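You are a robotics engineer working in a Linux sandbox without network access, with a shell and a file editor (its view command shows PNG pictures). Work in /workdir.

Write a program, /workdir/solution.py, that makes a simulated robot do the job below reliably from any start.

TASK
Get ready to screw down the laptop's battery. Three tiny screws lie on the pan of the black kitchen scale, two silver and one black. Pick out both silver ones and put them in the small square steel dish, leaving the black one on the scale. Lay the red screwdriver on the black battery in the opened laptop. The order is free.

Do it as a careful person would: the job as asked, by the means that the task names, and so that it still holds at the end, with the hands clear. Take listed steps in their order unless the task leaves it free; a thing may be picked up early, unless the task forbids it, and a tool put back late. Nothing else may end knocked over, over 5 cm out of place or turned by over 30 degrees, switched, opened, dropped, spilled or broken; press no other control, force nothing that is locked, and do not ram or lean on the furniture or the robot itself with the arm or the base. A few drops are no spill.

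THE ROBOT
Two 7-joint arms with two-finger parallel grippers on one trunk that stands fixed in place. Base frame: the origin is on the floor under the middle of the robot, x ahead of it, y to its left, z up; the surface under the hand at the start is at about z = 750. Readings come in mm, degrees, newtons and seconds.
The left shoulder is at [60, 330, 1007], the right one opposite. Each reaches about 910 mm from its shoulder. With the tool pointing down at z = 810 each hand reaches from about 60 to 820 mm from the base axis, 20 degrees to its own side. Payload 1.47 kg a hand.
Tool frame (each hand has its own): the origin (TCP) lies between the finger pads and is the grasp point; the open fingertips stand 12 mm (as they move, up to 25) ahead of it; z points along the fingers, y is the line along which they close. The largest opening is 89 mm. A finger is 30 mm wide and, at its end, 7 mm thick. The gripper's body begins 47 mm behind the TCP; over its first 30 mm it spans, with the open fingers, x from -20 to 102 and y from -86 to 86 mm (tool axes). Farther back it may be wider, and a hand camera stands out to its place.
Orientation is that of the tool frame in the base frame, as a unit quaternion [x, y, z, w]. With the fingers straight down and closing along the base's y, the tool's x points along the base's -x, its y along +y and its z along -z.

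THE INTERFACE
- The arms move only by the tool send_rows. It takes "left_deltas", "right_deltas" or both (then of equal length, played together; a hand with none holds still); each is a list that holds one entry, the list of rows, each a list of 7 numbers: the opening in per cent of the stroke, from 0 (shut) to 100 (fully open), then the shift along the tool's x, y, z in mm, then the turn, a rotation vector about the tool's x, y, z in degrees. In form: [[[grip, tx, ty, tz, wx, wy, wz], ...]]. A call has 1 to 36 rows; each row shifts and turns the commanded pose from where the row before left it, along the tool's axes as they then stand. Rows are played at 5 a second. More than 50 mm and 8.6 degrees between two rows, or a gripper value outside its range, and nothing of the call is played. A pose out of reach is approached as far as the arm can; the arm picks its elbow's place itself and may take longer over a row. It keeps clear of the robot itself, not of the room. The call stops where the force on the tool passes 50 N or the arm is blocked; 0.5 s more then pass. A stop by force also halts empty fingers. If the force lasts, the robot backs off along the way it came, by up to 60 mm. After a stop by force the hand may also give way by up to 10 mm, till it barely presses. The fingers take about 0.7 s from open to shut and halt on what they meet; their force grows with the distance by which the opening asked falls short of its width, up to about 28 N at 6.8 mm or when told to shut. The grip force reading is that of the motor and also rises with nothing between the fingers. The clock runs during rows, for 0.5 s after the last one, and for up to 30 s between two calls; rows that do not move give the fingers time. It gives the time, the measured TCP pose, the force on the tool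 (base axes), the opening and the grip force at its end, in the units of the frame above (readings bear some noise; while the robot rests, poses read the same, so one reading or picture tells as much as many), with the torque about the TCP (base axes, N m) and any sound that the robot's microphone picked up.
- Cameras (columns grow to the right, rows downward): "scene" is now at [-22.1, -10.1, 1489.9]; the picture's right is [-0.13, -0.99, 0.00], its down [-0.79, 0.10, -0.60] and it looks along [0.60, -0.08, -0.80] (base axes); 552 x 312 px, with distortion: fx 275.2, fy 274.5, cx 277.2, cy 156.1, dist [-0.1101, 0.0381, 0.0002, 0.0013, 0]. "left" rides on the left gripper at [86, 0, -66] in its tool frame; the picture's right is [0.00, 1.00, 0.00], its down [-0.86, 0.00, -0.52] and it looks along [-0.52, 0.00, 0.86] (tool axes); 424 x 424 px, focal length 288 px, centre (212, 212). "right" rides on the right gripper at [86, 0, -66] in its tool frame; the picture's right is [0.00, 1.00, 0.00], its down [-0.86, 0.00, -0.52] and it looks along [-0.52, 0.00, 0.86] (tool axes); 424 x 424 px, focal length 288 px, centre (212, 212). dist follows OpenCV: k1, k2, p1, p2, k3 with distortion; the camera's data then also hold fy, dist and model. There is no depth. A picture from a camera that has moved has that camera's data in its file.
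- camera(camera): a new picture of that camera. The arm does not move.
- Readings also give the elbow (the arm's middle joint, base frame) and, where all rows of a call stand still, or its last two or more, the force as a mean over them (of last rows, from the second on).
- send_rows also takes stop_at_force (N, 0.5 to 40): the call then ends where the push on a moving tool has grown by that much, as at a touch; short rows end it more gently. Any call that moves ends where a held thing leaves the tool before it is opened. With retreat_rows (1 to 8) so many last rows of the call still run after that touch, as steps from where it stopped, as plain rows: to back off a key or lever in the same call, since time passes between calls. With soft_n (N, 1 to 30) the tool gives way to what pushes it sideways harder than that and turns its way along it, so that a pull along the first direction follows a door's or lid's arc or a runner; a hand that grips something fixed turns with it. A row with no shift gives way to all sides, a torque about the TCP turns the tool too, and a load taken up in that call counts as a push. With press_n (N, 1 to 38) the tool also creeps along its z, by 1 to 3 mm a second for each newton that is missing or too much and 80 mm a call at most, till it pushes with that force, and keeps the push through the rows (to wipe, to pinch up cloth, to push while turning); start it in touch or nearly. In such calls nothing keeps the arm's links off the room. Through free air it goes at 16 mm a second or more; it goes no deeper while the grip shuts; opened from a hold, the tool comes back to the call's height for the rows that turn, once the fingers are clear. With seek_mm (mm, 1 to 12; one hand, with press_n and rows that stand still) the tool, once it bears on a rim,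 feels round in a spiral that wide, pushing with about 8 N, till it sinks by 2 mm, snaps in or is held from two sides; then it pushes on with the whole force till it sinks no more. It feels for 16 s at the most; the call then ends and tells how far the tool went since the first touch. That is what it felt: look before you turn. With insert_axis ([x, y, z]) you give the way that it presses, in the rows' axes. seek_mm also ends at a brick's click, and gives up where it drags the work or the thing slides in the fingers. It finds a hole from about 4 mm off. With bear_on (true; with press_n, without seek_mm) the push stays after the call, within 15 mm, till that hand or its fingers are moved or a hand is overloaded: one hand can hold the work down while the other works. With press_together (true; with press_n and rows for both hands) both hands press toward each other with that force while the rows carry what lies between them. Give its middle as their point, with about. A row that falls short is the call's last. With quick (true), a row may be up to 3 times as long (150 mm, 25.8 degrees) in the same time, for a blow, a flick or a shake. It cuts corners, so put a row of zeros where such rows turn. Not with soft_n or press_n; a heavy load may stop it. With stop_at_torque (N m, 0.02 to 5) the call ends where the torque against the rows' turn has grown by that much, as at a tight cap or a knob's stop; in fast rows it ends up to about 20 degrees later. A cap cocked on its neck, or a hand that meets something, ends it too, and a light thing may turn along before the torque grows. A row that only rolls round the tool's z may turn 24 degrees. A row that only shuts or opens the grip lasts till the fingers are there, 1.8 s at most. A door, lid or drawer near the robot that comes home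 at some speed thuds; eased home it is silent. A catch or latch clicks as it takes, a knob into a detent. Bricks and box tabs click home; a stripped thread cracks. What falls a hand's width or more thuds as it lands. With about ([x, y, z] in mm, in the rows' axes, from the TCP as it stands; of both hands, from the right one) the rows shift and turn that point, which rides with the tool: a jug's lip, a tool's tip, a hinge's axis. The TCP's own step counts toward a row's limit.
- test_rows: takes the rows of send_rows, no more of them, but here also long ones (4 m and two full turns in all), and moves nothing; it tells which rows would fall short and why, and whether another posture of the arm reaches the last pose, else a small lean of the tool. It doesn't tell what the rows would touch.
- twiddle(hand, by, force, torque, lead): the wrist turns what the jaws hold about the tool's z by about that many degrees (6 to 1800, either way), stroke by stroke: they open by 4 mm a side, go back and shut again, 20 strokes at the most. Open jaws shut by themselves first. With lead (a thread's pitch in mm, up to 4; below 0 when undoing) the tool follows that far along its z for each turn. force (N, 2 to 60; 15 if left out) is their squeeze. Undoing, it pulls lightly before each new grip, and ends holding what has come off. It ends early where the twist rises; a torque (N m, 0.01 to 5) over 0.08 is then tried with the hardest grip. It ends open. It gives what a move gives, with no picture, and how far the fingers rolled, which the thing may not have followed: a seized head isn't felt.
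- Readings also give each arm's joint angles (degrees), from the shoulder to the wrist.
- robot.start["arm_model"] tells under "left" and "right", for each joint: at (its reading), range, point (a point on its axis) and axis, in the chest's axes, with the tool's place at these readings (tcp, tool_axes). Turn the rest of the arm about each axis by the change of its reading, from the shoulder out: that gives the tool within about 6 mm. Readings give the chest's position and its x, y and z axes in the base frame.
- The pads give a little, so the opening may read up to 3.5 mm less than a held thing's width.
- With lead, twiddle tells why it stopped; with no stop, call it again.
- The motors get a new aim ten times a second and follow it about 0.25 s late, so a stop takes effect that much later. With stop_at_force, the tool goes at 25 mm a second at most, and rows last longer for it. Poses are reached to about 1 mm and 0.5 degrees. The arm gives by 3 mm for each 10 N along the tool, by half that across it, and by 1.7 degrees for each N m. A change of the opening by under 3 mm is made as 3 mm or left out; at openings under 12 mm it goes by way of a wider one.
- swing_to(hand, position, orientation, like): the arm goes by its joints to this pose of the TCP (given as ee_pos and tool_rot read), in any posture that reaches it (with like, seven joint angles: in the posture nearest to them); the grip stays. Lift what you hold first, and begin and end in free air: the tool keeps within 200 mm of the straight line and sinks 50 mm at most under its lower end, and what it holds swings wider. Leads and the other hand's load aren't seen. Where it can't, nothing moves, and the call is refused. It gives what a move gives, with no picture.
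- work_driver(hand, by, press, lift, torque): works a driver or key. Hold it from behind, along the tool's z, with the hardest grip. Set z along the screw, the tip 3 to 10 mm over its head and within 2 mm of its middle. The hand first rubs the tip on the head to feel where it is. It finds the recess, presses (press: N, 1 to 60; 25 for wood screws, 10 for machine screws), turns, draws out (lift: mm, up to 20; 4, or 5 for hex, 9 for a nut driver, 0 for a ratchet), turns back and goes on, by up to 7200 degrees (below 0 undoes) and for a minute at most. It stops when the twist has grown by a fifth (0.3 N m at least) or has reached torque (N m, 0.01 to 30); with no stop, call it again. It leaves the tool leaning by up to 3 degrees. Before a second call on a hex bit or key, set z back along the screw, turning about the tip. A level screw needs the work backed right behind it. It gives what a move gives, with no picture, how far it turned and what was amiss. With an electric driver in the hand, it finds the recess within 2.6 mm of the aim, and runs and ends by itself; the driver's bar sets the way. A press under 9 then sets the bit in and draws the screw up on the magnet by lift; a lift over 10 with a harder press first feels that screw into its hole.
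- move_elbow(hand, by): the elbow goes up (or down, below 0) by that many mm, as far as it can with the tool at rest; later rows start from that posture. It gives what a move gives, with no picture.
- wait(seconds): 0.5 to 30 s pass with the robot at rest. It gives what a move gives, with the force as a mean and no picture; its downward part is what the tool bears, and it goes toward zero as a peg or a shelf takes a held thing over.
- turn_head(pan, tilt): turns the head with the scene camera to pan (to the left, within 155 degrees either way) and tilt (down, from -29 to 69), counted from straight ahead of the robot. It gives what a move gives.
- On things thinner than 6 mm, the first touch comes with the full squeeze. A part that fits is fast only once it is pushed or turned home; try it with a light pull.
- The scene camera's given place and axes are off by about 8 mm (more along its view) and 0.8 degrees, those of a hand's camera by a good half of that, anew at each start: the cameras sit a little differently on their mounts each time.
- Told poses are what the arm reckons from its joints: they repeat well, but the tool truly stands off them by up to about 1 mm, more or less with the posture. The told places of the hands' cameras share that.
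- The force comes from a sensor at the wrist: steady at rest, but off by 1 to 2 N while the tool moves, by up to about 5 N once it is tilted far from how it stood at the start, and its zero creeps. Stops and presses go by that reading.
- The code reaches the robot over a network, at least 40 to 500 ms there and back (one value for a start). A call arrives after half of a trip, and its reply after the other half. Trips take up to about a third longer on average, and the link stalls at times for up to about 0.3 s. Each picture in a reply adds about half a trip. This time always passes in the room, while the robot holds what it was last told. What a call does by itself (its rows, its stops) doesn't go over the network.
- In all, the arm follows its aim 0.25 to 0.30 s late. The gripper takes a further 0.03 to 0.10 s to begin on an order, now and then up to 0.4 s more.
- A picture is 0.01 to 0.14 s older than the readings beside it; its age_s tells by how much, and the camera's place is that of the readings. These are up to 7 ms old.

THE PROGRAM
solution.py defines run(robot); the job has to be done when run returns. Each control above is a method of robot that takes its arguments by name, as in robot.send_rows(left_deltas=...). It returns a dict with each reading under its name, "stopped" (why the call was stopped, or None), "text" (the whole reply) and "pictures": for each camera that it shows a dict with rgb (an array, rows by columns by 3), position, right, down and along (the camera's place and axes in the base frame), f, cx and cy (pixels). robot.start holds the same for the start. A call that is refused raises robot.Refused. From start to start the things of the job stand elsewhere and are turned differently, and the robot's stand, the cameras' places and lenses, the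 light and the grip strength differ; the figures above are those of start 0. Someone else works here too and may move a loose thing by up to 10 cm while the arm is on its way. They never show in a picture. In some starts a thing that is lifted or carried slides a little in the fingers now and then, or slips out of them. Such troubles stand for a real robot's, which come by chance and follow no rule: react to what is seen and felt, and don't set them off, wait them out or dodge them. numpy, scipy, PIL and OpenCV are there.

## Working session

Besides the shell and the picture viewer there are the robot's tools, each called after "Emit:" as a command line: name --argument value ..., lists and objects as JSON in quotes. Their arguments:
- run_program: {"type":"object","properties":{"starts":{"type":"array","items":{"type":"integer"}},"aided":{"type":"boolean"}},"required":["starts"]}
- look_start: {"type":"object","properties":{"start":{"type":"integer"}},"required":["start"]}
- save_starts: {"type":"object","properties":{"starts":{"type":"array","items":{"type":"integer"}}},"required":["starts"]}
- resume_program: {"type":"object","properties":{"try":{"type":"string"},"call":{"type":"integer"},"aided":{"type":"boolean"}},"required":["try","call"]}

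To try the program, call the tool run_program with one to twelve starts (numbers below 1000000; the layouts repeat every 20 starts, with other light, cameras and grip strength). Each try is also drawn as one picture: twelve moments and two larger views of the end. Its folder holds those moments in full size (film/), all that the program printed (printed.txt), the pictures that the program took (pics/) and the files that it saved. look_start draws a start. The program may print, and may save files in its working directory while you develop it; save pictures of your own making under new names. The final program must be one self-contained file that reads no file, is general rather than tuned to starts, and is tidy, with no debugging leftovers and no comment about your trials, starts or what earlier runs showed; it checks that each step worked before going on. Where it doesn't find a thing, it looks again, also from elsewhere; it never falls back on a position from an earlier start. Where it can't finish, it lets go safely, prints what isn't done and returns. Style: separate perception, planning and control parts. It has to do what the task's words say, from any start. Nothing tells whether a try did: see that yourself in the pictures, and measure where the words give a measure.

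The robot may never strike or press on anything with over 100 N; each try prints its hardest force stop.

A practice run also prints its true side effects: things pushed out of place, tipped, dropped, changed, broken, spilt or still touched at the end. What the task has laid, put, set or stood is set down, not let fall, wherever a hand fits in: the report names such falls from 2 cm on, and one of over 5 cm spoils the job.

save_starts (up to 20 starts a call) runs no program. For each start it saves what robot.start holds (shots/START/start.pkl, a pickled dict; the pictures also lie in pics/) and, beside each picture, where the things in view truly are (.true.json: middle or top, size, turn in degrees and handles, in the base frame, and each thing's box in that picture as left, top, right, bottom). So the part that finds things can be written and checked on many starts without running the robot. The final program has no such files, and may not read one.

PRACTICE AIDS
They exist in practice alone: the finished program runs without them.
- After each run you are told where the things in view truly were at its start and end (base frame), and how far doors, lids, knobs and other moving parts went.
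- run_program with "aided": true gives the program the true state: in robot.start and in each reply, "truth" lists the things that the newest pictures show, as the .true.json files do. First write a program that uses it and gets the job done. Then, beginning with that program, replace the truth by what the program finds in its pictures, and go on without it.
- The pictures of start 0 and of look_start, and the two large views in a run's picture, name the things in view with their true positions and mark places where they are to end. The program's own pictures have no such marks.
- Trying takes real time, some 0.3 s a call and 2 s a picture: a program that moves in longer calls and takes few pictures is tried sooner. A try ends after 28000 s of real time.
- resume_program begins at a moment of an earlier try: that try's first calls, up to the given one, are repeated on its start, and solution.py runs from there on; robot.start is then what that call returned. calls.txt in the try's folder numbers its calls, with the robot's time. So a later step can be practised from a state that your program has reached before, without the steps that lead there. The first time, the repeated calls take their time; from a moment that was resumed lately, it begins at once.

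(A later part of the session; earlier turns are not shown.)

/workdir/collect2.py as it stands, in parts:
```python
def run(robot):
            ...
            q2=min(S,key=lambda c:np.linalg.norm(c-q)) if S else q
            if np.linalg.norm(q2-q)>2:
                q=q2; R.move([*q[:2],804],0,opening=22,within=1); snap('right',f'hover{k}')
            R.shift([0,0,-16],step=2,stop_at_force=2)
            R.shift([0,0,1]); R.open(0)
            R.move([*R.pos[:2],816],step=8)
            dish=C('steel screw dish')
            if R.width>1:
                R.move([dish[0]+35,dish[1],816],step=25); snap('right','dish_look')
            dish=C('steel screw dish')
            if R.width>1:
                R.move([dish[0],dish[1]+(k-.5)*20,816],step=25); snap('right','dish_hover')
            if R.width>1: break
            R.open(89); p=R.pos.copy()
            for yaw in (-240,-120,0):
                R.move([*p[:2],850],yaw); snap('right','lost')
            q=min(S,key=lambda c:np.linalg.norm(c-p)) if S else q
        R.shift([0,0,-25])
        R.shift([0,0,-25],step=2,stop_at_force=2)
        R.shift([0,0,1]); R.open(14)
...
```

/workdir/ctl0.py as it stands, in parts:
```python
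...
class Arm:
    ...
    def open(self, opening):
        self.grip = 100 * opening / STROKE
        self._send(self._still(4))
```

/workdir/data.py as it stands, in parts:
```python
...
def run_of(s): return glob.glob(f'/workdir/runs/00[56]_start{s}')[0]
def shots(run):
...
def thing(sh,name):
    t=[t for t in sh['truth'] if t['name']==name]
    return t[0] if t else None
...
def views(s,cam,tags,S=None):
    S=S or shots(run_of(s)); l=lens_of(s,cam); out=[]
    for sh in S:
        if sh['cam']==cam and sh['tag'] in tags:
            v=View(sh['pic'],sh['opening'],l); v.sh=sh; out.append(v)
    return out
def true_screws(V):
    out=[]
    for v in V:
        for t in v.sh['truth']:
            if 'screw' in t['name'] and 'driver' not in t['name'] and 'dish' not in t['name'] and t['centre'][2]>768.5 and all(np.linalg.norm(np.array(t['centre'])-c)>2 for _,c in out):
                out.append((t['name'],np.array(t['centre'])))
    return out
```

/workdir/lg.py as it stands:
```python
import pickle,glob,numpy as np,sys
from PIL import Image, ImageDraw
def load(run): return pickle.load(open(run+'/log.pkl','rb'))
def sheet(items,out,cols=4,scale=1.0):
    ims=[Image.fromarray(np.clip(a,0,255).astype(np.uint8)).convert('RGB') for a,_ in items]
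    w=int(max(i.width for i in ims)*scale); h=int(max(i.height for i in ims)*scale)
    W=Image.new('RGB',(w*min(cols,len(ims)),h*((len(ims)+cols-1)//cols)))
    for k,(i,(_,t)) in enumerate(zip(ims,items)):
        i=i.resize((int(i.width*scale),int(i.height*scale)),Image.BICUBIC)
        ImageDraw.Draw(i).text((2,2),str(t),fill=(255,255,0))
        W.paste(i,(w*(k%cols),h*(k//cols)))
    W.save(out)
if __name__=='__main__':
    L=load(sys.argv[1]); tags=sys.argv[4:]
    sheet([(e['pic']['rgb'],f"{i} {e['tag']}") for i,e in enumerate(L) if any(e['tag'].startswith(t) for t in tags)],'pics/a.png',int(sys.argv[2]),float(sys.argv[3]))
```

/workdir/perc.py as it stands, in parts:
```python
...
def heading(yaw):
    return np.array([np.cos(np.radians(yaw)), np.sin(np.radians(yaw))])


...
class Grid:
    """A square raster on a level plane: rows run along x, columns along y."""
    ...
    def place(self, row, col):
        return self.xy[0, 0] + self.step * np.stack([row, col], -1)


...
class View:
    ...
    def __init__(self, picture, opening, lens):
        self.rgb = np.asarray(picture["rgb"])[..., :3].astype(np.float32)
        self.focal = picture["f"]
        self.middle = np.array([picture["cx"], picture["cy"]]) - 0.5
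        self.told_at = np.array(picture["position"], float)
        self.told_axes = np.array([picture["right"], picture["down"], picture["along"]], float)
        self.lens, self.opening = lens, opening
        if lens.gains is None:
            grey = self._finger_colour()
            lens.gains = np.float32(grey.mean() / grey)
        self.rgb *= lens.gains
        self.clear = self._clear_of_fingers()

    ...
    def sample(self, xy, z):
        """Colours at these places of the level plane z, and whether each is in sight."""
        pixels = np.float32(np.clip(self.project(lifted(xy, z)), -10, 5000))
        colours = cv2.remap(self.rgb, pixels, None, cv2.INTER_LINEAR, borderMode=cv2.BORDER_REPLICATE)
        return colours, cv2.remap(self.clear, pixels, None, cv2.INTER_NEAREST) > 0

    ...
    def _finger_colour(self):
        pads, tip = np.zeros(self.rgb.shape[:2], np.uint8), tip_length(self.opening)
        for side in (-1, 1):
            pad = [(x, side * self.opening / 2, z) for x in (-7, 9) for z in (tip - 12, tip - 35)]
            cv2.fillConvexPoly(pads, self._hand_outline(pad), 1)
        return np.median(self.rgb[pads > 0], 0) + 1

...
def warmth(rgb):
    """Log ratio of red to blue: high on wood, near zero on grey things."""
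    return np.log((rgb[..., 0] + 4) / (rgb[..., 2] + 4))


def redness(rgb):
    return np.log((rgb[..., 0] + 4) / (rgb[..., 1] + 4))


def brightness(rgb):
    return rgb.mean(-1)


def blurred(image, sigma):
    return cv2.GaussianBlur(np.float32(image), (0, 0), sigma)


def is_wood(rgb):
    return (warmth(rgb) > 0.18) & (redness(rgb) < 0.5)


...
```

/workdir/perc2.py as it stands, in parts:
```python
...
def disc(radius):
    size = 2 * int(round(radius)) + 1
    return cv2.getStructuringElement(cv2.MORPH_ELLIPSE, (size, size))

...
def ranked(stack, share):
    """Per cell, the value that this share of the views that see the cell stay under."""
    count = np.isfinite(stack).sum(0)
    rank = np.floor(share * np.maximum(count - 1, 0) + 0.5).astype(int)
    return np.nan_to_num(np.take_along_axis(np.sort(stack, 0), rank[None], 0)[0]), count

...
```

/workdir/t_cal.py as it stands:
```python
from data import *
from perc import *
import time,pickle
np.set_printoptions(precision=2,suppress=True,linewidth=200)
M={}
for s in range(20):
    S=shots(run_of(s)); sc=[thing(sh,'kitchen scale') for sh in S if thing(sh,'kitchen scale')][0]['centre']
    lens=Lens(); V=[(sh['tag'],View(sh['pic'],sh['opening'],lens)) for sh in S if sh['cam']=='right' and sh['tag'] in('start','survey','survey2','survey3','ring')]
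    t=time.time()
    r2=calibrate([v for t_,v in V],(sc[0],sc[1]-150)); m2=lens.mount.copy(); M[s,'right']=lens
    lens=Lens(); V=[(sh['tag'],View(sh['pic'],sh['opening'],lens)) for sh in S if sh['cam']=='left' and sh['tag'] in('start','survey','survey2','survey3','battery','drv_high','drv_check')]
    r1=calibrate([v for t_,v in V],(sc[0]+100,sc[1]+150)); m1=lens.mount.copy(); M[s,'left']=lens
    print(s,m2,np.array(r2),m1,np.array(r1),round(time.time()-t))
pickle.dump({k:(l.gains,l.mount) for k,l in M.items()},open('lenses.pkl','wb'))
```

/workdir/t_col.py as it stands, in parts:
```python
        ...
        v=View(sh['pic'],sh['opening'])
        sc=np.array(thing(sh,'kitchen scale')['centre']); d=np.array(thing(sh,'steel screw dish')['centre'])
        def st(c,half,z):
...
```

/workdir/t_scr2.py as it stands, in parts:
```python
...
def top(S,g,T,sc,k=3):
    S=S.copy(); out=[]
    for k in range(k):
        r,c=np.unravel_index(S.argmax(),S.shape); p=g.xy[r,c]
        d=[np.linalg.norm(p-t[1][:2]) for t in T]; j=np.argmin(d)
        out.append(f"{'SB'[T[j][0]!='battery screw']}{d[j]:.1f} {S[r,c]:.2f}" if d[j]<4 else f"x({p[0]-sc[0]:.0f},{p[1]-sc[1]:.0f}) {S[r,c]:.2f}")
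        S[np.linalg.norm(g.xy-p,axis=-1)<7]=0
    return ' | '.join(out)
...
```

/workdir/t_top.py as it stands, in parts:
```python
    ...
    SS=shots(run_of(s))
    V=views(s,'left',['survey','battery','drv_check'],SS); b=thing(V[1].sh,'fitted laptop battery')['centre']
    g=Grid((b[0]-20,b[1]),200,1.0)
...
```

View /workdir/pics/a.png

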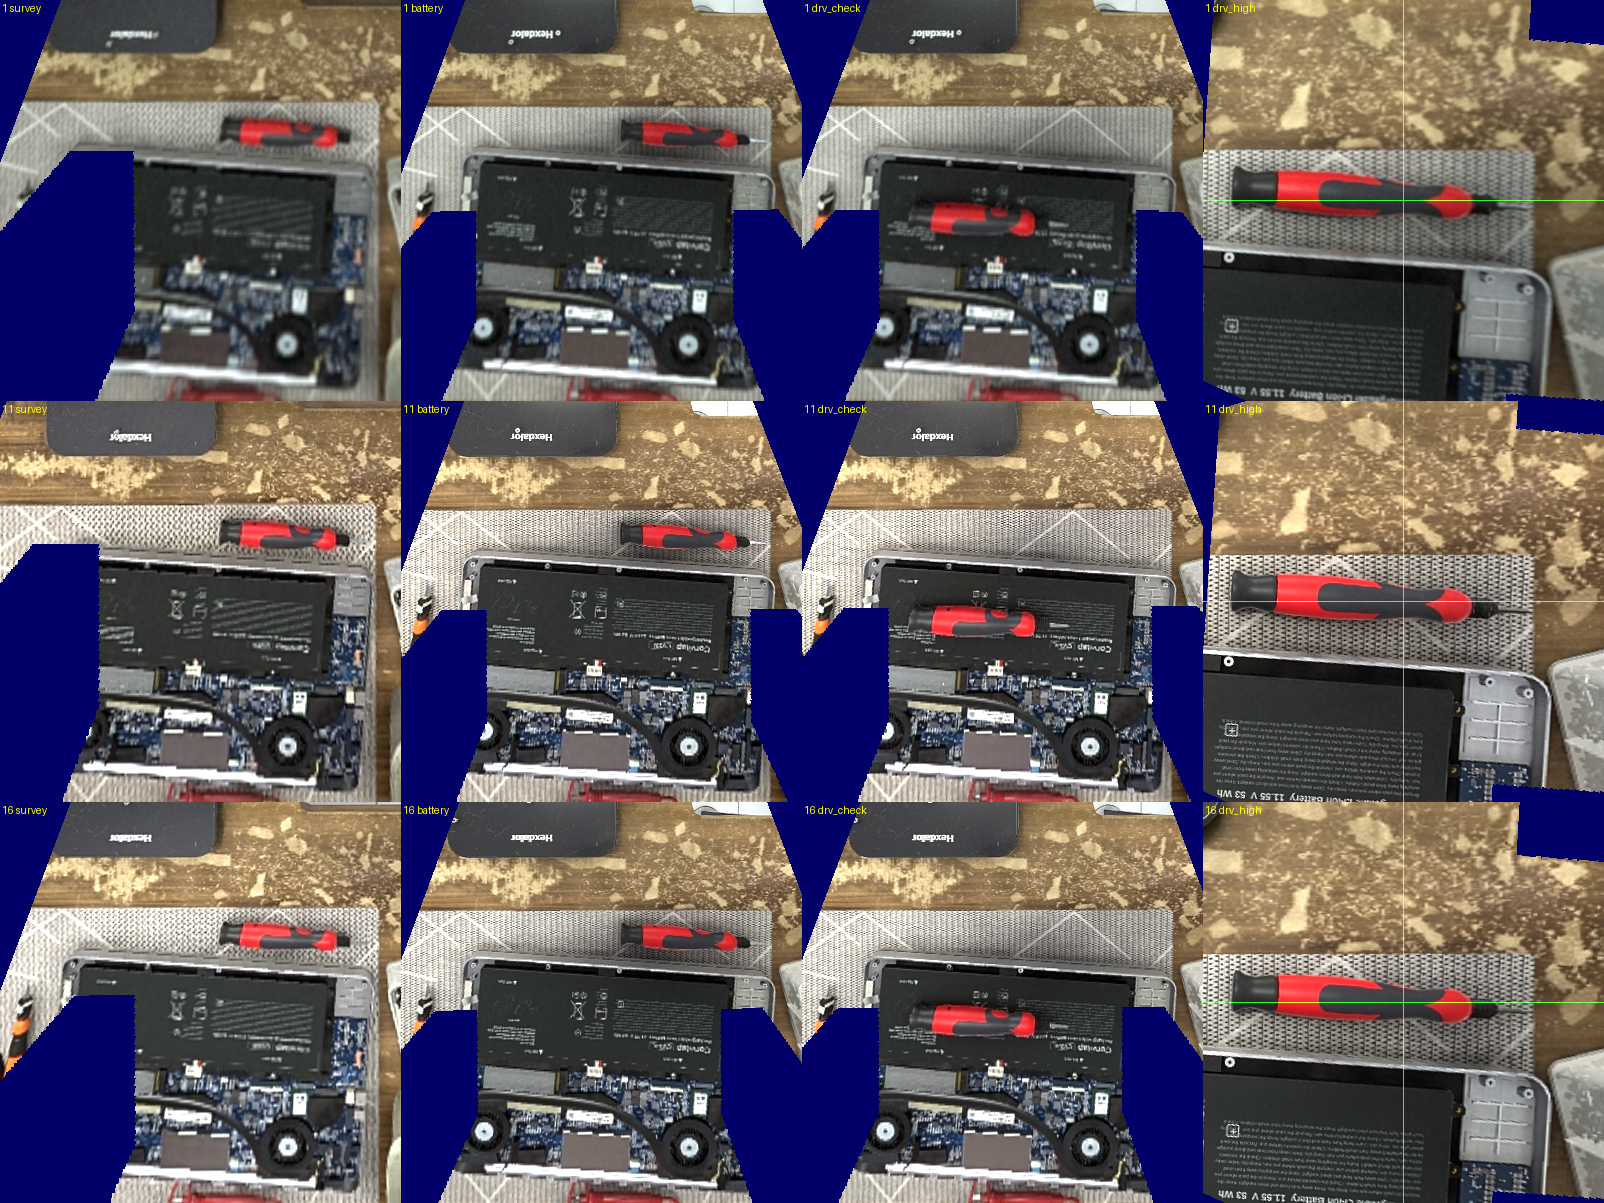

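```bash
cd /workdir; python - <<'E'
s=open('perc.py').read()
s=s.replace('''            grey = self._finger_colour()
            lens.gains = np.float32(grey.mean() / grey)
''','''            balance = 1 / self._finger_colour()
            wood = is_wood(self.rgb * balance / balance.mean())
            lens.gains = np.float32(100 * balance / np.median(brightness(self.rgb * balance)[wood]))
''')
open('perc.py','w').write(s)
E
python t_cal.py >/dev/null
cat > perc3.py <<'E'
from perc2 import *
from dataclasses import dataclass

@dataclass
class Rectangle:
    centre: np.ndarray
    yaw: float
    size: tuple
    score: float = 0.0

    def local(self, xy):
        offset = np.asarray(xy)[..., :2] - self.centre
        return np.stack([offset @ heading(self.yaw), offset @ heading(self.yaw + 90)], -1)

    def outside(self, xy, corner=0.0):
        """Distance from the outline (its corners rounded by that radius): below zero within it."""
        beyond = np.abs(self.local(xy)) - np.array(self.size) / 2 + corner
        return np.linalg.norm(np.maximum(beyond, 0), axis=-1) + np.minimum(beyond.max(-1), 0) - corner

@dataclass
class Look:
    size: tuple
    corner: float
    top: float
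    border: float
    body: callable
    around: callable

def ramp(x, zero, one):
    return np.clip((x - zero) / (one - zero), 0, 1)
def woodiness(rgb): return ramp(warmth(rgb), 0.1, 0.26) * ramp(redness(rgb), 0.6, 0.45)
def greyness(rgb): return ramp(warmth(rgb), 0.26, 0.1) * ramp(warmth(rgb), -0.42, -0.28)
def black(rgb): return greyness(rgb) * ramp(brightness(rgb), 62, 42)

SCALE = Look((220, 170), 16, 768, 14, lambda c: greyness(c) * (1 - 0.7*ramp(brightness(c), 70, 110)), woodiness)
DISH = Look((75, 75), 13, 780, 10, lambda c: greyness(c) * ramp(brightness(c), 25, 60), woodiness)
BATTERY = Look((264, 108), 3, 767, 12, black, lambda c: (1 - black(c)) * (1 - woodiness(c)))

def evidence(views, grid, z, test):
    """From -1 to 1 per cell, how well the views that show it pass the test; 0 where none does."""
    total, count = 0, 0
    for view in views:
        rgb, seen = view.sample(grid.xy, z)
        total, count = total + seen * (2 * test(blurred(rgb, 0.7)) - 1), count + seen
    return np.float32(total / np.maximum(count, 1))

def find_rectangle(views, look, centre, reach):
    radius = np.hypot(*look.size) / 2 + look.border + 4
    step = min(look.size) / 30
    yaws = np.arange(0, 90 if look.size[0] == look.size[1] else 180, 5.0)
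    best = None
    for step, reach in ((step, reach), (1.0, 2*step+2)):
        grid, stamp = Grid(centre, radius + reach, step), Grid((0, 0), radius, step)
        maps = [evidence(views, grid, look.top, test) for test in (look.body, look.around)]
        fits = []
        for yaw in yaws:
            distance = Rectangle(np.zeros(2), yaw, look.size).outside(stamp.xy, look.corner)
            inside = ramp(distance, step / 2, -step / 2)
            band = (1 - inside) * ramp(distance, look.border + step, look.border)
            inside = inside * (1 + 2*(distance > -look.border))
            scores = sum(cv2.matchTemplate(m, np.float32(part / part.sum()), cv2.TM_CCORR) for m, part in zip(maps, (inside, band))) / 2
            cell = np.array(np.unravel_index(scores.argmax(), scores.shape)) + len(stamp.xy) // 2
            fits.append(Rectangle(grid.place(*cell), yaw, look.size, float(scores.max())))
        best = max(fits, key=lambda fit: fit.score)
        centre, yaws = best.centre, best.yaw + np.arange(-5, 5.1, 1.0)
    return best

def find_driver(view, centre, reach, z):
    grid = Grid(centre, reach + 60, 1.0)
    rgb, seen = view.sample(grid.xy, z)
    rgb = blurred(rgb, 0.7)
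    red = seen & (redness(rgb) > 0.6) & (warmth(rgb) - redness(rgb) < 0.3)
    red = cv2.morphologyEx(np.uint8(red), cv2.MORPH_OPEN, disc(1))
    labels, count = ndimage.label(cv2.dilate(red, disc(12)))
    found = []
    for label in range(1, count + 1):
        cells = np.argwhere((labels == label) & (red > 0))
        hull = cv2.convexHull(np.int32(cells))
        m = cv2.moments(hull)
        if m["m00"] < 500: continue
        yaw = np.degrees(np.arctan2(2 * m["mu11"], m["mu20"] - m["mu02"]) / 2)
        shape = Rectangle(grid.place(m["m10"] / m["m00"], m["m01"] / m["m00"]), yaw, (0, 0))
        local = shape.local(grid.place(*cells.T))
        shape.size = np.ptp(local, axis=0); shape.score = len(cells) / m["m00"]
        found.append(shape)
    return found
E
cat > t_rect.py <<'E'
import sys,time
from data import *
from perc3 import *
np.set_printoptions(precision=1,suppress=True,linewidth=200)
def rep(V,look,name,c,reach,mod=180,off=0):
    r=find_rectangle(V,look,c,reach); t=[thing(v.sh,name) for v in V if thing(v.sh,name)]
    if not t: return f'none {r.score:.2f}'
    t=t[0]; e=r.centre-t['centre'][:2]
    return f"{e[0]:3.0f},{e[1]:3.0f} {(r.yaw-t['yaw']+off+mod/2)%mod-mod/2:3.0f}° {r.score:.2f}"
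for s in range(20):
    S=shots(run_of(s)); t=time.time()
    R=views(s,'right',['start','survey','survey2','survey3'],S); L=views(s,'left',['start','survey','battery'],S); G=views(s,'right',['ring'],S)
    print(s,'scale',rep(R+L,SCALE,'kitchen scale',(500,0),400,90),'|',rep(G,SCALE,'kitchen scale',(480,0),150,90),'dish',rep(R,DISH,'steel screw dish',(500,-100),400,90),'|',rep(R[1:2],DISH,'steel screw dish',(500,-100),400,90),
      'batt',rep(L,BATTERY,'fitted laptop battery',(650,100),400,90),'|',rep(L[2:],BATTERY,'fitted laptop battery',(650,100),400,90),round(time.time()-t,1))
E
python t_rect.py
```

```text
0 scale  -2,  0   0° 0.87 |  -1,  0   0° 0.82 dish  -0,  0   0° 0.87 |  -0,  0   1° 0.86 batt  -1,  4   0° 0.69 |  -1, -0   0° 0.70 1.3
1 scale  -2,  0   0° 0.87 |   1,  0   0° 0.85 dish   0,  0  -2° 0.86 |  -1,  0   0° 0.89 batt  -2,  2   0° 0.65 |  -2,  0   0° 0.63 1.3
2 scale  -2,  1   0° 0.87 |  -1,  1   0° 0.82 dish  -0,  2   1° 0.89 |  -0,  2   1° 0.89 batt  -0, -0   0° 0.58 |  -0, -3   0° 0.64 1.2
3 scale  -1,  0   0° 0.79 |  -1,  0   0° 0.84 dish  -1,  0   0° 0.93 |  -1,  0   0° 0.93 batt  -1,  1   0° 0.61 |  -2, -2   0° 0.64 1.3
4 scale  -2, -1   0° 0.87 |  -1,  0   0° 0.86 dish  -0,  0   0° 0.91 |  -2,  0   0° 0.89 batt  -1,  0   0° 0.62 |  -2, -4   0° 0.62 1.3
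5 scale   0,  1   0° 0.83 |   1,  0   0° 0.85 dish   2,  2   0° 0.86 |   2,  1   0° 0.89 batt   0,  2  -1° 0.56 |  -1, -2  -1° 0.68 1.3
6 scale  -1, -1   0° 0.86 |   0,  0   0° 0.87 dish  -1,  0   0° 0.84 |   0, -0   1° 0.81 batt   0,  0   0° 0.59 |  -1, -4   0° 0.65 1.3
7 scale   0,  0   0° 0.78 |  -1,  0   0° 0.83 dish  -0,  1  -1° 0.90 |  -0,  0   0° 0.93 batt  -2,  0   0° 0.56 |  -1,  7   0° 0.57 1.4
8 scale  -2,  0   0° 0.88 |  -1,  0   0° 0.85 dish  -2,  1  -1° 0.85 |  -3,  1  -1° 0.86 batt   0,  1   0° 0.69 |  -1, -2   0° 0.68 1.3
9 scale  -2,  0   0° 0.80 |  -1,  0   0° 0.82 dish  -1,  1   0° 0.84 |  -1,  1   0° 0.88 batt  -1,  2   0° 0.53 |  -2, -2   0° 0.49 1.3
10 scale  -2, -1   0° 0.89 |   0,  0   0° 0.86 dish  -2,  0   0° 0.90 |  -2, -0   0° 0.87 batt  -2, -0   0° 0.62 |  -2, -4   0° 0.63 1.3
11 scale  -1,  0   0° 0.84 |  -1,  2   0° 0.88 dish  -0,  2  -1° 0.89 |  -1,  2  -1° 0.91 batt  -1,  1   0° 0.56 |  -1, -1   0° 0.61 1.4
12 scale   0,  0   0° 0.76 |  -1,  0   0° 0.85 dish  -2, -0  -1° 0.84 |  -3, -2  -1° 0.81 batt   0, -0   0° 0.46 |   0, -2   0° 0.53 1.3
13 scale  -1,  0   0° 0.85 |   0, -1   0° 0.85 dish   0, -0   0° 0.91 |  -0, -0   0° 0.90 batt   0,  2   0° 0.67 |   0, -1   0° 0.69 1.3
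14 scale   0, -1   0° 0.89 |   0,  0   0° 0.88 dish   2, -0   0° 0.76 |   2, -0   1° 0.82 batt   0,  2   0° 0.67 |   0, -0   0° 0.68 1.4
15 scale  -2,  1   0° 0.86 |  -1,  1   0° 0.86 dish  -1,  0   0° 0.88 |  -2,  0  -1° 0.87 batt  -1,  3   0° 0.56 |  -2,  2   0° 0.61 1.4
16 scale  -1,  0   0° 0.85 |  -1,  0   0° 0.81 dish  -0,  0   0° 0.92 |  -0, -0   0° 0.92 batt   0,  7   0° 0.64 |   0,  8   0° 0.64 1.3
17 scale  -2,  1   0° 0.81 |  -2,  2   0° 0.86 dish  -2,  3  -1° 0.82 |  -2,  2  -1° 0.86 batt  -1,  1   0° 0.46 |  -1, -0   0° 0.51 1.3
18 scale  -1, -1   0° 0.86 |   1,  0  -1° 0.83 dish  -2,  0   0° 0.86 |  -2, -0  -2° 0.81 batt  -1,  2   0° 0.63 |  -2, -2   0° 0.65 1.3
19 scale  -2,  0   0° 0.87 |  -1,  1   0° 0.87 dish  -0, -0   0° 0.90 |  -2, -0   0° 0.89 batt  -2,  2   0° 0.62 |  -1,  8   0° 0.60 1.3
```

```bash
cd /workdir; cat > t_rect2.py <<'E'
import sys,time
from data import *
from perc3 import *
import perc3
np.set_printoptions(precision=1,suppress=True,linewidth=200)
def rep(V,look,name,c,reach,mod=90,off=0):
    if not V: return '--'
    r=find_rectangle(V,look,c,reach); t=[thing(v.sh,name) for v in V if thing(v.sh,name)]
    if not t: return f'none {r.score:.2f}'
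    t=t[0]; e=r.centre-t['centre'][:2]
    return f"{e[0]:3.0f},{e[1]:3.0f} {(r.yaw-t['yaw']+off+mod/2)%mod-mod/2:3.0f}° {r.score:.2f}"
ev=perc3.evidence
def second(V,look,name,rad):
    c=[thing(v.sh,name) for v in V if thing(v.sh,name)][0]['centre']
    perc3.evidence=lambda vs,g,z,t: ev(vs,g,z,t)*np.float32(np.linalg.norm(g.xy-c[:2],axis=-1)>rad)
    r=find_rectangle(V,look,(550,0),450); perc3.evidence=ev
    return f"{r.score:.2f}@{r.centre[0]-sc[0]:.0f},{r.centre[1]-sc[1]:.0f}"
for s in range(20):
    S=shots(run_of(s)); t=time.time()
    R=views(s,'right',['start','survey','survey2','survey3'],S); L=views(s,'left',['start','survey','battery'],S)
    sc=thing(R[0].sh,'kitchen scale') or thing(L[0].sh,'kitchen scale'); sc=sc['centre']; d=thing(R[1].sh,'steel screw dish')['centre']
    print(s,'2nd: scale',second(R+L,SCALE,'kitchen scale',150),'dish',second(R+L,DISH,'steel screw dish',70),'batt',second(L,BATTERY,'fitted laptop battery',140),
      'look',rep(views(s,'right',['dish_look'],S)[:1],DISH,'steel screw dish',d,100),'hover',rep(views(s,'right',['dish_hover'],S)[:1],DISH,'steel screw dish',d,100))
E
python t_rect2.py
cat > t_drv.py <<'E'
from data import *
from perc3 import *
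for s in range(0,20,2):
    S=shots(run_of(s)); out=[]
    for v in views(s,'left',['survey','battery','drv_high','drv_hover','drv_check'],S):
        t=thing(v.sh,'red precision screwdriver')
        F=find_driver(v,(650,150),300,t['centre'][2]); o=v.sh['tag'][-5:]+':'
        for f in F:
            e=Rectangle(np.array(t['centre'][:2]),t['yaw']%180,(0,0)).local(f.centre)
            o+=f" [{e[0]:.0f},{e[1]:.1f} {(f.yaw-t['yaw']+90)%180-90:.0f}° {f.size[0]:.0f}x{f.size[1]:.0f} {f.score:.2f}]" if np.linalg.norm(e)<40 else f" x{f.size[0]:.0f}x{f.size[1]:.0f}"
        out.append(o)
    print(s,' '.join(out))
E
python t_drv.py
```

```text
0 2nd: scale 0.17@10,-73 dish 0.44@278,-290 batt 0.20@366,69 look  -2,  0   0° 0.83 hover  -4,  0  -1° 0.65
1 2nd: scale 0.17@9,-73 dish 0.43@146,-278 batt 0.21@371,97 look   0, -2  -1° 0.83 hover  -2, -2  -2° 0.70
2 2nd: scale 0.20@-3,-75 dish 0.45@146,-272 batt 0.20@369,88 look  -2,  2   1° 0.84 hover  -2,  1  -1° 0.65
3 2nd: scale 0.17@18,-70 dish 0.47@-72,50 batt 0.22@369,96 look  -2,  0   0° 0.84 hover  -3,  0   0° 0.67
4 2nd: scale 0.17@-5,-73 dish 0.43@228,290 batt 0.22@371,95 look  -2, -1   0° 0.84 hover  -2, -0   0° 0.67
5 2nd: scale 0.17@10,-73 dish 0.43@279,-286 batt 0.19@367,70 look   0,  0   0° 0.82 hover  -2, -1   0° 0.64
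6 2nd: scale 0.16@-9,-69 dish 0.45@-72,50 batt 0.20@372,95 look  -2,  0   0° 0.82 hover  -3,  0  -1° 0.64
7 2nd: scale 0.17@19,-70 dish 0.44@-72,52 batt 0.21@370,88 look  -2,  0  -1° 0.84 hover  -4, -1  -1° 0.69
8 2nd: scale 0.17@7,-73 dish 0.37@275,-294 batt 0.26@364,57 look  -2,  0   0° 0.78 hover  -2,  0   0° 0.65
9 2nd: scale 0.17@-7,-73 dish 0.44@124,-492 batt 0.23@362,58 look  -1,  0   0° 0.81 hover  -2,  0   0° 0.65
10 2nd: scale 0.17@2,-73 dish 0.42@141,-275 batt 0.22@370,95 look  -1, -1   0° 0.84 hover  -4, -0   0° 0.65
11 2nd: scale 0.17@-5,-73 dish 0.46@-72,50 batt 0.21@372,91 look  -2,  0  -1° 0.83 hover  -6, -1  -1° 0.67
12 2nd: scale 0.16@10,-70 dish 0.45@-72,-52 batt 0.20@367,79 look  -2, -1   0° 0.83 hover  -2, -1   0° 0.66
13 2nd: scale 0.17@-7,-73 dish 0.42@-74,51 batt 0.23@368,56 look   0, -2   0° 0.84 hover  -2, -2   0° 0.69
14 2nd: scale 0.16@31,62 dish 0.43@148,-276 batt 0.21@373,99 look   0, -1   1° 0.77 hover  -6,  0  -1° 0.64
15 2nd: scale 0.17@7,-73 dish 0.44@-74,50 batt 0.21@367,90 look  -1,  1   0° 0.81 hover  -2,  0   0° 0.64
16 2nd: scale 0.17@7,-73 dish 0.44@-74,50 batt 0.21@366,57 look  -2,  0   0° 0.82 hover  -2, -1  -1° 0.66
17 2nd: scale 0.17@-7,-73 dish 0.42@-76,-49 batt 0.20@363,79 look  -2,  1  -1° 0.81 hover  -3,  1   0° 0.65
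18 2nd: scale 0.17@1,-73 dish 0.45@141,-276 batt 0.23@370,97 look -- hover --
19 2nd: scale 0.17@1,-74 dish 0.43@145,-276 batt 0.21@372,98 look  -2, -1   0° 0.81 hover  -2, -1   0° 0.67
0 urvey: [-20,1.0 1° 102x25 0.59] x166x84 x108x23 ttery: [-18,1.0 -0° 100x25 0.59] x137x107 _high: [-18,1.0 0° 99x22 0.53] hover: [-37,1.0 1° 53x21 0.67] check: [-19,0.4 0° 101x34 0.61] x128x101
2 urvey: [-20,-0.1 0° 101x30 0.62] x126x29 ttery: [-19,-0.3 -0° 99x24 0.58] x120x32 _high: [-19,-0.1 -0° 99x21 0.53] hover: [-38,-0.6 0° 52x21 0.66] check: [-20,-0.5 0° 101x33 0.61] x120x54
4 urvey: [-20,-0.0 0° 101x27 0.61] x127x80 x49x14 ttery: [-19,0.3 0° 99x24 0.57] x133x82 _high: [-19,0.2 0° 99x21 0.54] hover: [-39,0.7 1° 51x21 0.68] check: [-21,-1.3 0° 102x32 0.59] x128x103
6 urvey: [-20,-0.9 -0° 101x27 0.62] x128x80 x51x27 ttery: [-19,-0.8 -1° 99x24 0.57] x132x83 _high: [-20,-0.9 -0° 99x21 0.52] hover: [-39,-0.7 1° 52x21 0.67] check: [-21,-0.9 1° 101x33 0.60] x127x104
8 urvey: [-21,0.7 0° 102x25 0.62] x166x83 x107x29 ttery: [-19,0.3 0° 101x25 0.60] x138x109 _high: [-18,0.3 0° 100x21 0.55] hover: [-38,0.7 2° 53x21 0.68] check: [-20,-1.1 1° 102x35 0.61] x130x114
10 urvey: [-21,0.6 1° 101x30 0.62] x125x32 ttery: [-19,0.9 -1° 99x24 0.57] x121x31 _high: [-19,0.6 -0° 99x21 0.52] hover: [-39,0.7 -0° 52x21 0.67] check: [-21,0.5 0° 102x33 0.61] x120x55
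12 urvey: [-21,-0.4 -0° 100x25 0.61] x173x147 ttery: [-18,-0.4 -0° 99x24 0.58] x144x132 _high: [-18,-0.6 0° 100x22 0.54] hover: [-38,-0.2 1° 52x21 0.68] check: [-21,-0.7 0° 102x33 0.61] x133x124
14 urvey: [-19,-1.0 1° 101x27 0.62] x135x77 ttery: [-17,-0.9 -0° 99x24 0.57] x132x84 _high: [-17,-1.2 1° 99x22 0.53] hover: [-36,-1.0 2° 53x21 0.68] check: [-18,-2.2 0° 101x33 0.61] x129x106
16 urvey: [-20,-0.0 0° 100x26 0.59] x174x147 ttery: [-18,-0.2 -0° 99x24 0.57] x156x154 _high: [-18,-0.1 -0° 99x21 0.52] hover: [-37,0.3 1° 52x21 0.67] check: [-19,-0.4 1° 101x32 0.60] x146x139
18 urvey: [-19,0.5 0° 102x30 0.62] x103x33 ttery: [-18,0.6 -1° 100x25 0.59] x122x30 _high: [-17,0.5 0° 100x22 0.53] hover: [-38,1.1 3° 52x21 0.71] check: [-19,0.1 0° 101x34 0.61] x120x56
```

```bash
cd /workdir; cat > t_blk.py <<'E'
import sys
from data import *
from perc2 import *
np.set_printoptions(precision=2,suppress=True,linewidth=200)
items=[]
for s in range(20):
    V=views(s,'right',['ring']); sc=np.array(thing(V[0].sh,'kitchen scale')['centre'])
    T=[t for t in true_screws(V) if 'lid' not in t[0]]
    b=[t for t in T if 'black' in t[0]][0][1]
    g=Grid(sc,115,0.5); A=[]; D=[]
    for v in V:
        rgb,seen=v.sample(g.xy,772); L=blurred(np.log(brightness(rgb)+10),0.8)
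        bg=cv2.medianBlur(np.uint8(np.clip(brightness(rgb),0,255)),23); bg=np.log(blurred(bg,2)+10)
        seen=ndimage.minimum_filter(seen,11)
        A.append(np.where(seen,blurred(np.abs(L-bg),3),np.nan)); 
        D.append(np.where(seen,blurred(np.maximum(bg-L,0),3),np.nan)); 
    out=[]
    for X in (A,D):
        S,n=ranked(np.array(X),0.3); S=S*((np.abs(g.xy-sc[:2]-(5,0))<[72,78]).all(-1)&(n>=2))
        if X is A and s in (0,5,11,19): items.append((np.repeat(S[...,None]*2000,3,-1),s))
        for t in T:
            if t[0]=='battery screw': S[np.linalg.norm(g.xy-t[1][:2],axis=-1)<9]=0
        d=np.linalg.norm(g.xy-b[:2],axis=-1); r,c=np.unravel_index((S*(d>9)).argmax(),S.shape)
        out.append(f"{S[d<3].max():.3f} vs {S[d>9].max():.3f} {g.xy[r,c]-sc[:2]}")
    print(s,' | '.join(out))
sheet(items,'pics/a.png',4,1.0)
E
python t_blk.py 2>/dev/null
```

```text
0 0.151 vs 0.058 [-31. -26.] | 0.111 vs 0.027 [ -8.5 -77.5]
1 0.135 vs 0.055 [ 39. -21.] | 0.127 vs 0.021 [-16.5 -77.5]
2 0.145 vs 0.059 [-46.   17.5] | 0.138 vs 0.036 [ -9.5 -77.5]
3 0.163 vs 0.079 [-32.  -25.5] | 0.148 vs 0.043 [-29.  -34.5]
4 0.118 vs 0.075 [-32.5 -25.5] | 0.089 vs 0.038 [-29. -37.]
5 0.168 vs 0.071 [ 39.  -20.5] | 0.098 vs 0.029 [ -1.5 -77.5]
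6 0.094 vs 0.064 [ 37.5 -21. ] | 0.073 vs 0.026 [-61.   77.5]
7 0.120 vs 0.067 [ 38.  -21.5] | 0.088 vs 0.038 [ -8.5 -77.5]
8 0.117 vs 0.066 [-31.5 -26.5] | 0.096 vs 0.031 [ -9.  -77.5]
9 0.137 vs 0.076 [-31.  -25.5] | 0.092 vs 0.031 [-37.  26.]
10 0.165 vs 0.064 [ 38. -22.] | 0.143 vs 0.014 [-33.   37.5]
11 0.099 vs 0.077 [ -9.5 -77.5] | 0.090 vs 0.044 [-13.  -77.5]
12 0.110 vs 0.071 [ 37.5 -21.5] | 0.072 vs 0.029 [ -1.5 -77.5]
13 0.127 vs 0.056 [-37.  27.] | 0.114 vs 0.024 [-12.5  77.5]
14 0.128 vs 0.074 [ 38.5 -21.5] | 0.092 vs 0.023 [-32.5  23. ]
15 0.140 vs 0.061 [ 38.  -20.5] | 0.097 vs 0.029 [-10.  -77.5]
16 0.145 vs 0.092 [ 38. -22.] | 0.103 vs 0.039 [-31.5 -31. ]
17 0.163 vs 0.081 [ -6.5 -77.5] | 0.143 vs 0.071 [ -1.  -77.5]
18 0.137 vs 0.073 [ 39. -22.] | 0.086 vs 0.028 [ -1.  -77.5]
19 0.090 vs 0.067 [ 37.5 -20.5] | 0.051 vs 0.039 [  0. -77.]
```

```bash
cd /workdir; cat > t_dish.py <<'E'
import sys
from data import *
from perc3 import *
items=[]
for s in map(int,sys.argv[1:]):
    V=views(s,'right',['dish_look','dish_hover','dish_check'])[2:]; d=thing(V[-1].sh,'steel screw dish')['centre']
    print(s,[t['centre'] for t in V[-1].sh['truth'] if t['name']=='battery screw' and t['centre'][2]<765],d)
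    g=Grid(d,50,0.35)
    for v in V:
        c,ok=v.sample(g.xy,759); c[~ok]=(0,0,80); items.append((c*.9,f"{s} {v.sh['tag']}"))
sheet(items,'pics/a.png',5,1.0)
E
python t_dish.py 10 11 14 17 19
```

```text
10 [[496.0, -249.0, 757.0], [494.0, -228.0, 756.0]] [494.0, -241.0, 765.0]
11 [[388.0, -232.0, 756.0], [388.0, -215.0, 757.0]] [387.0, -224.0, 765.0]
14 [[371.0, -167.0, 757.0], [372.0, -147.0, 757.0]] [371.0, -157.0, 765.0]
17 [[524.0, -419.0, 757.0], [523.0, -399.0, 757.0]] [524.0, -409.0, 765.0]
19 [[403.0, -212.0, 757.0], [403.0, -192.0, 757.0]] [403.0, -202.0, 765.0]
```

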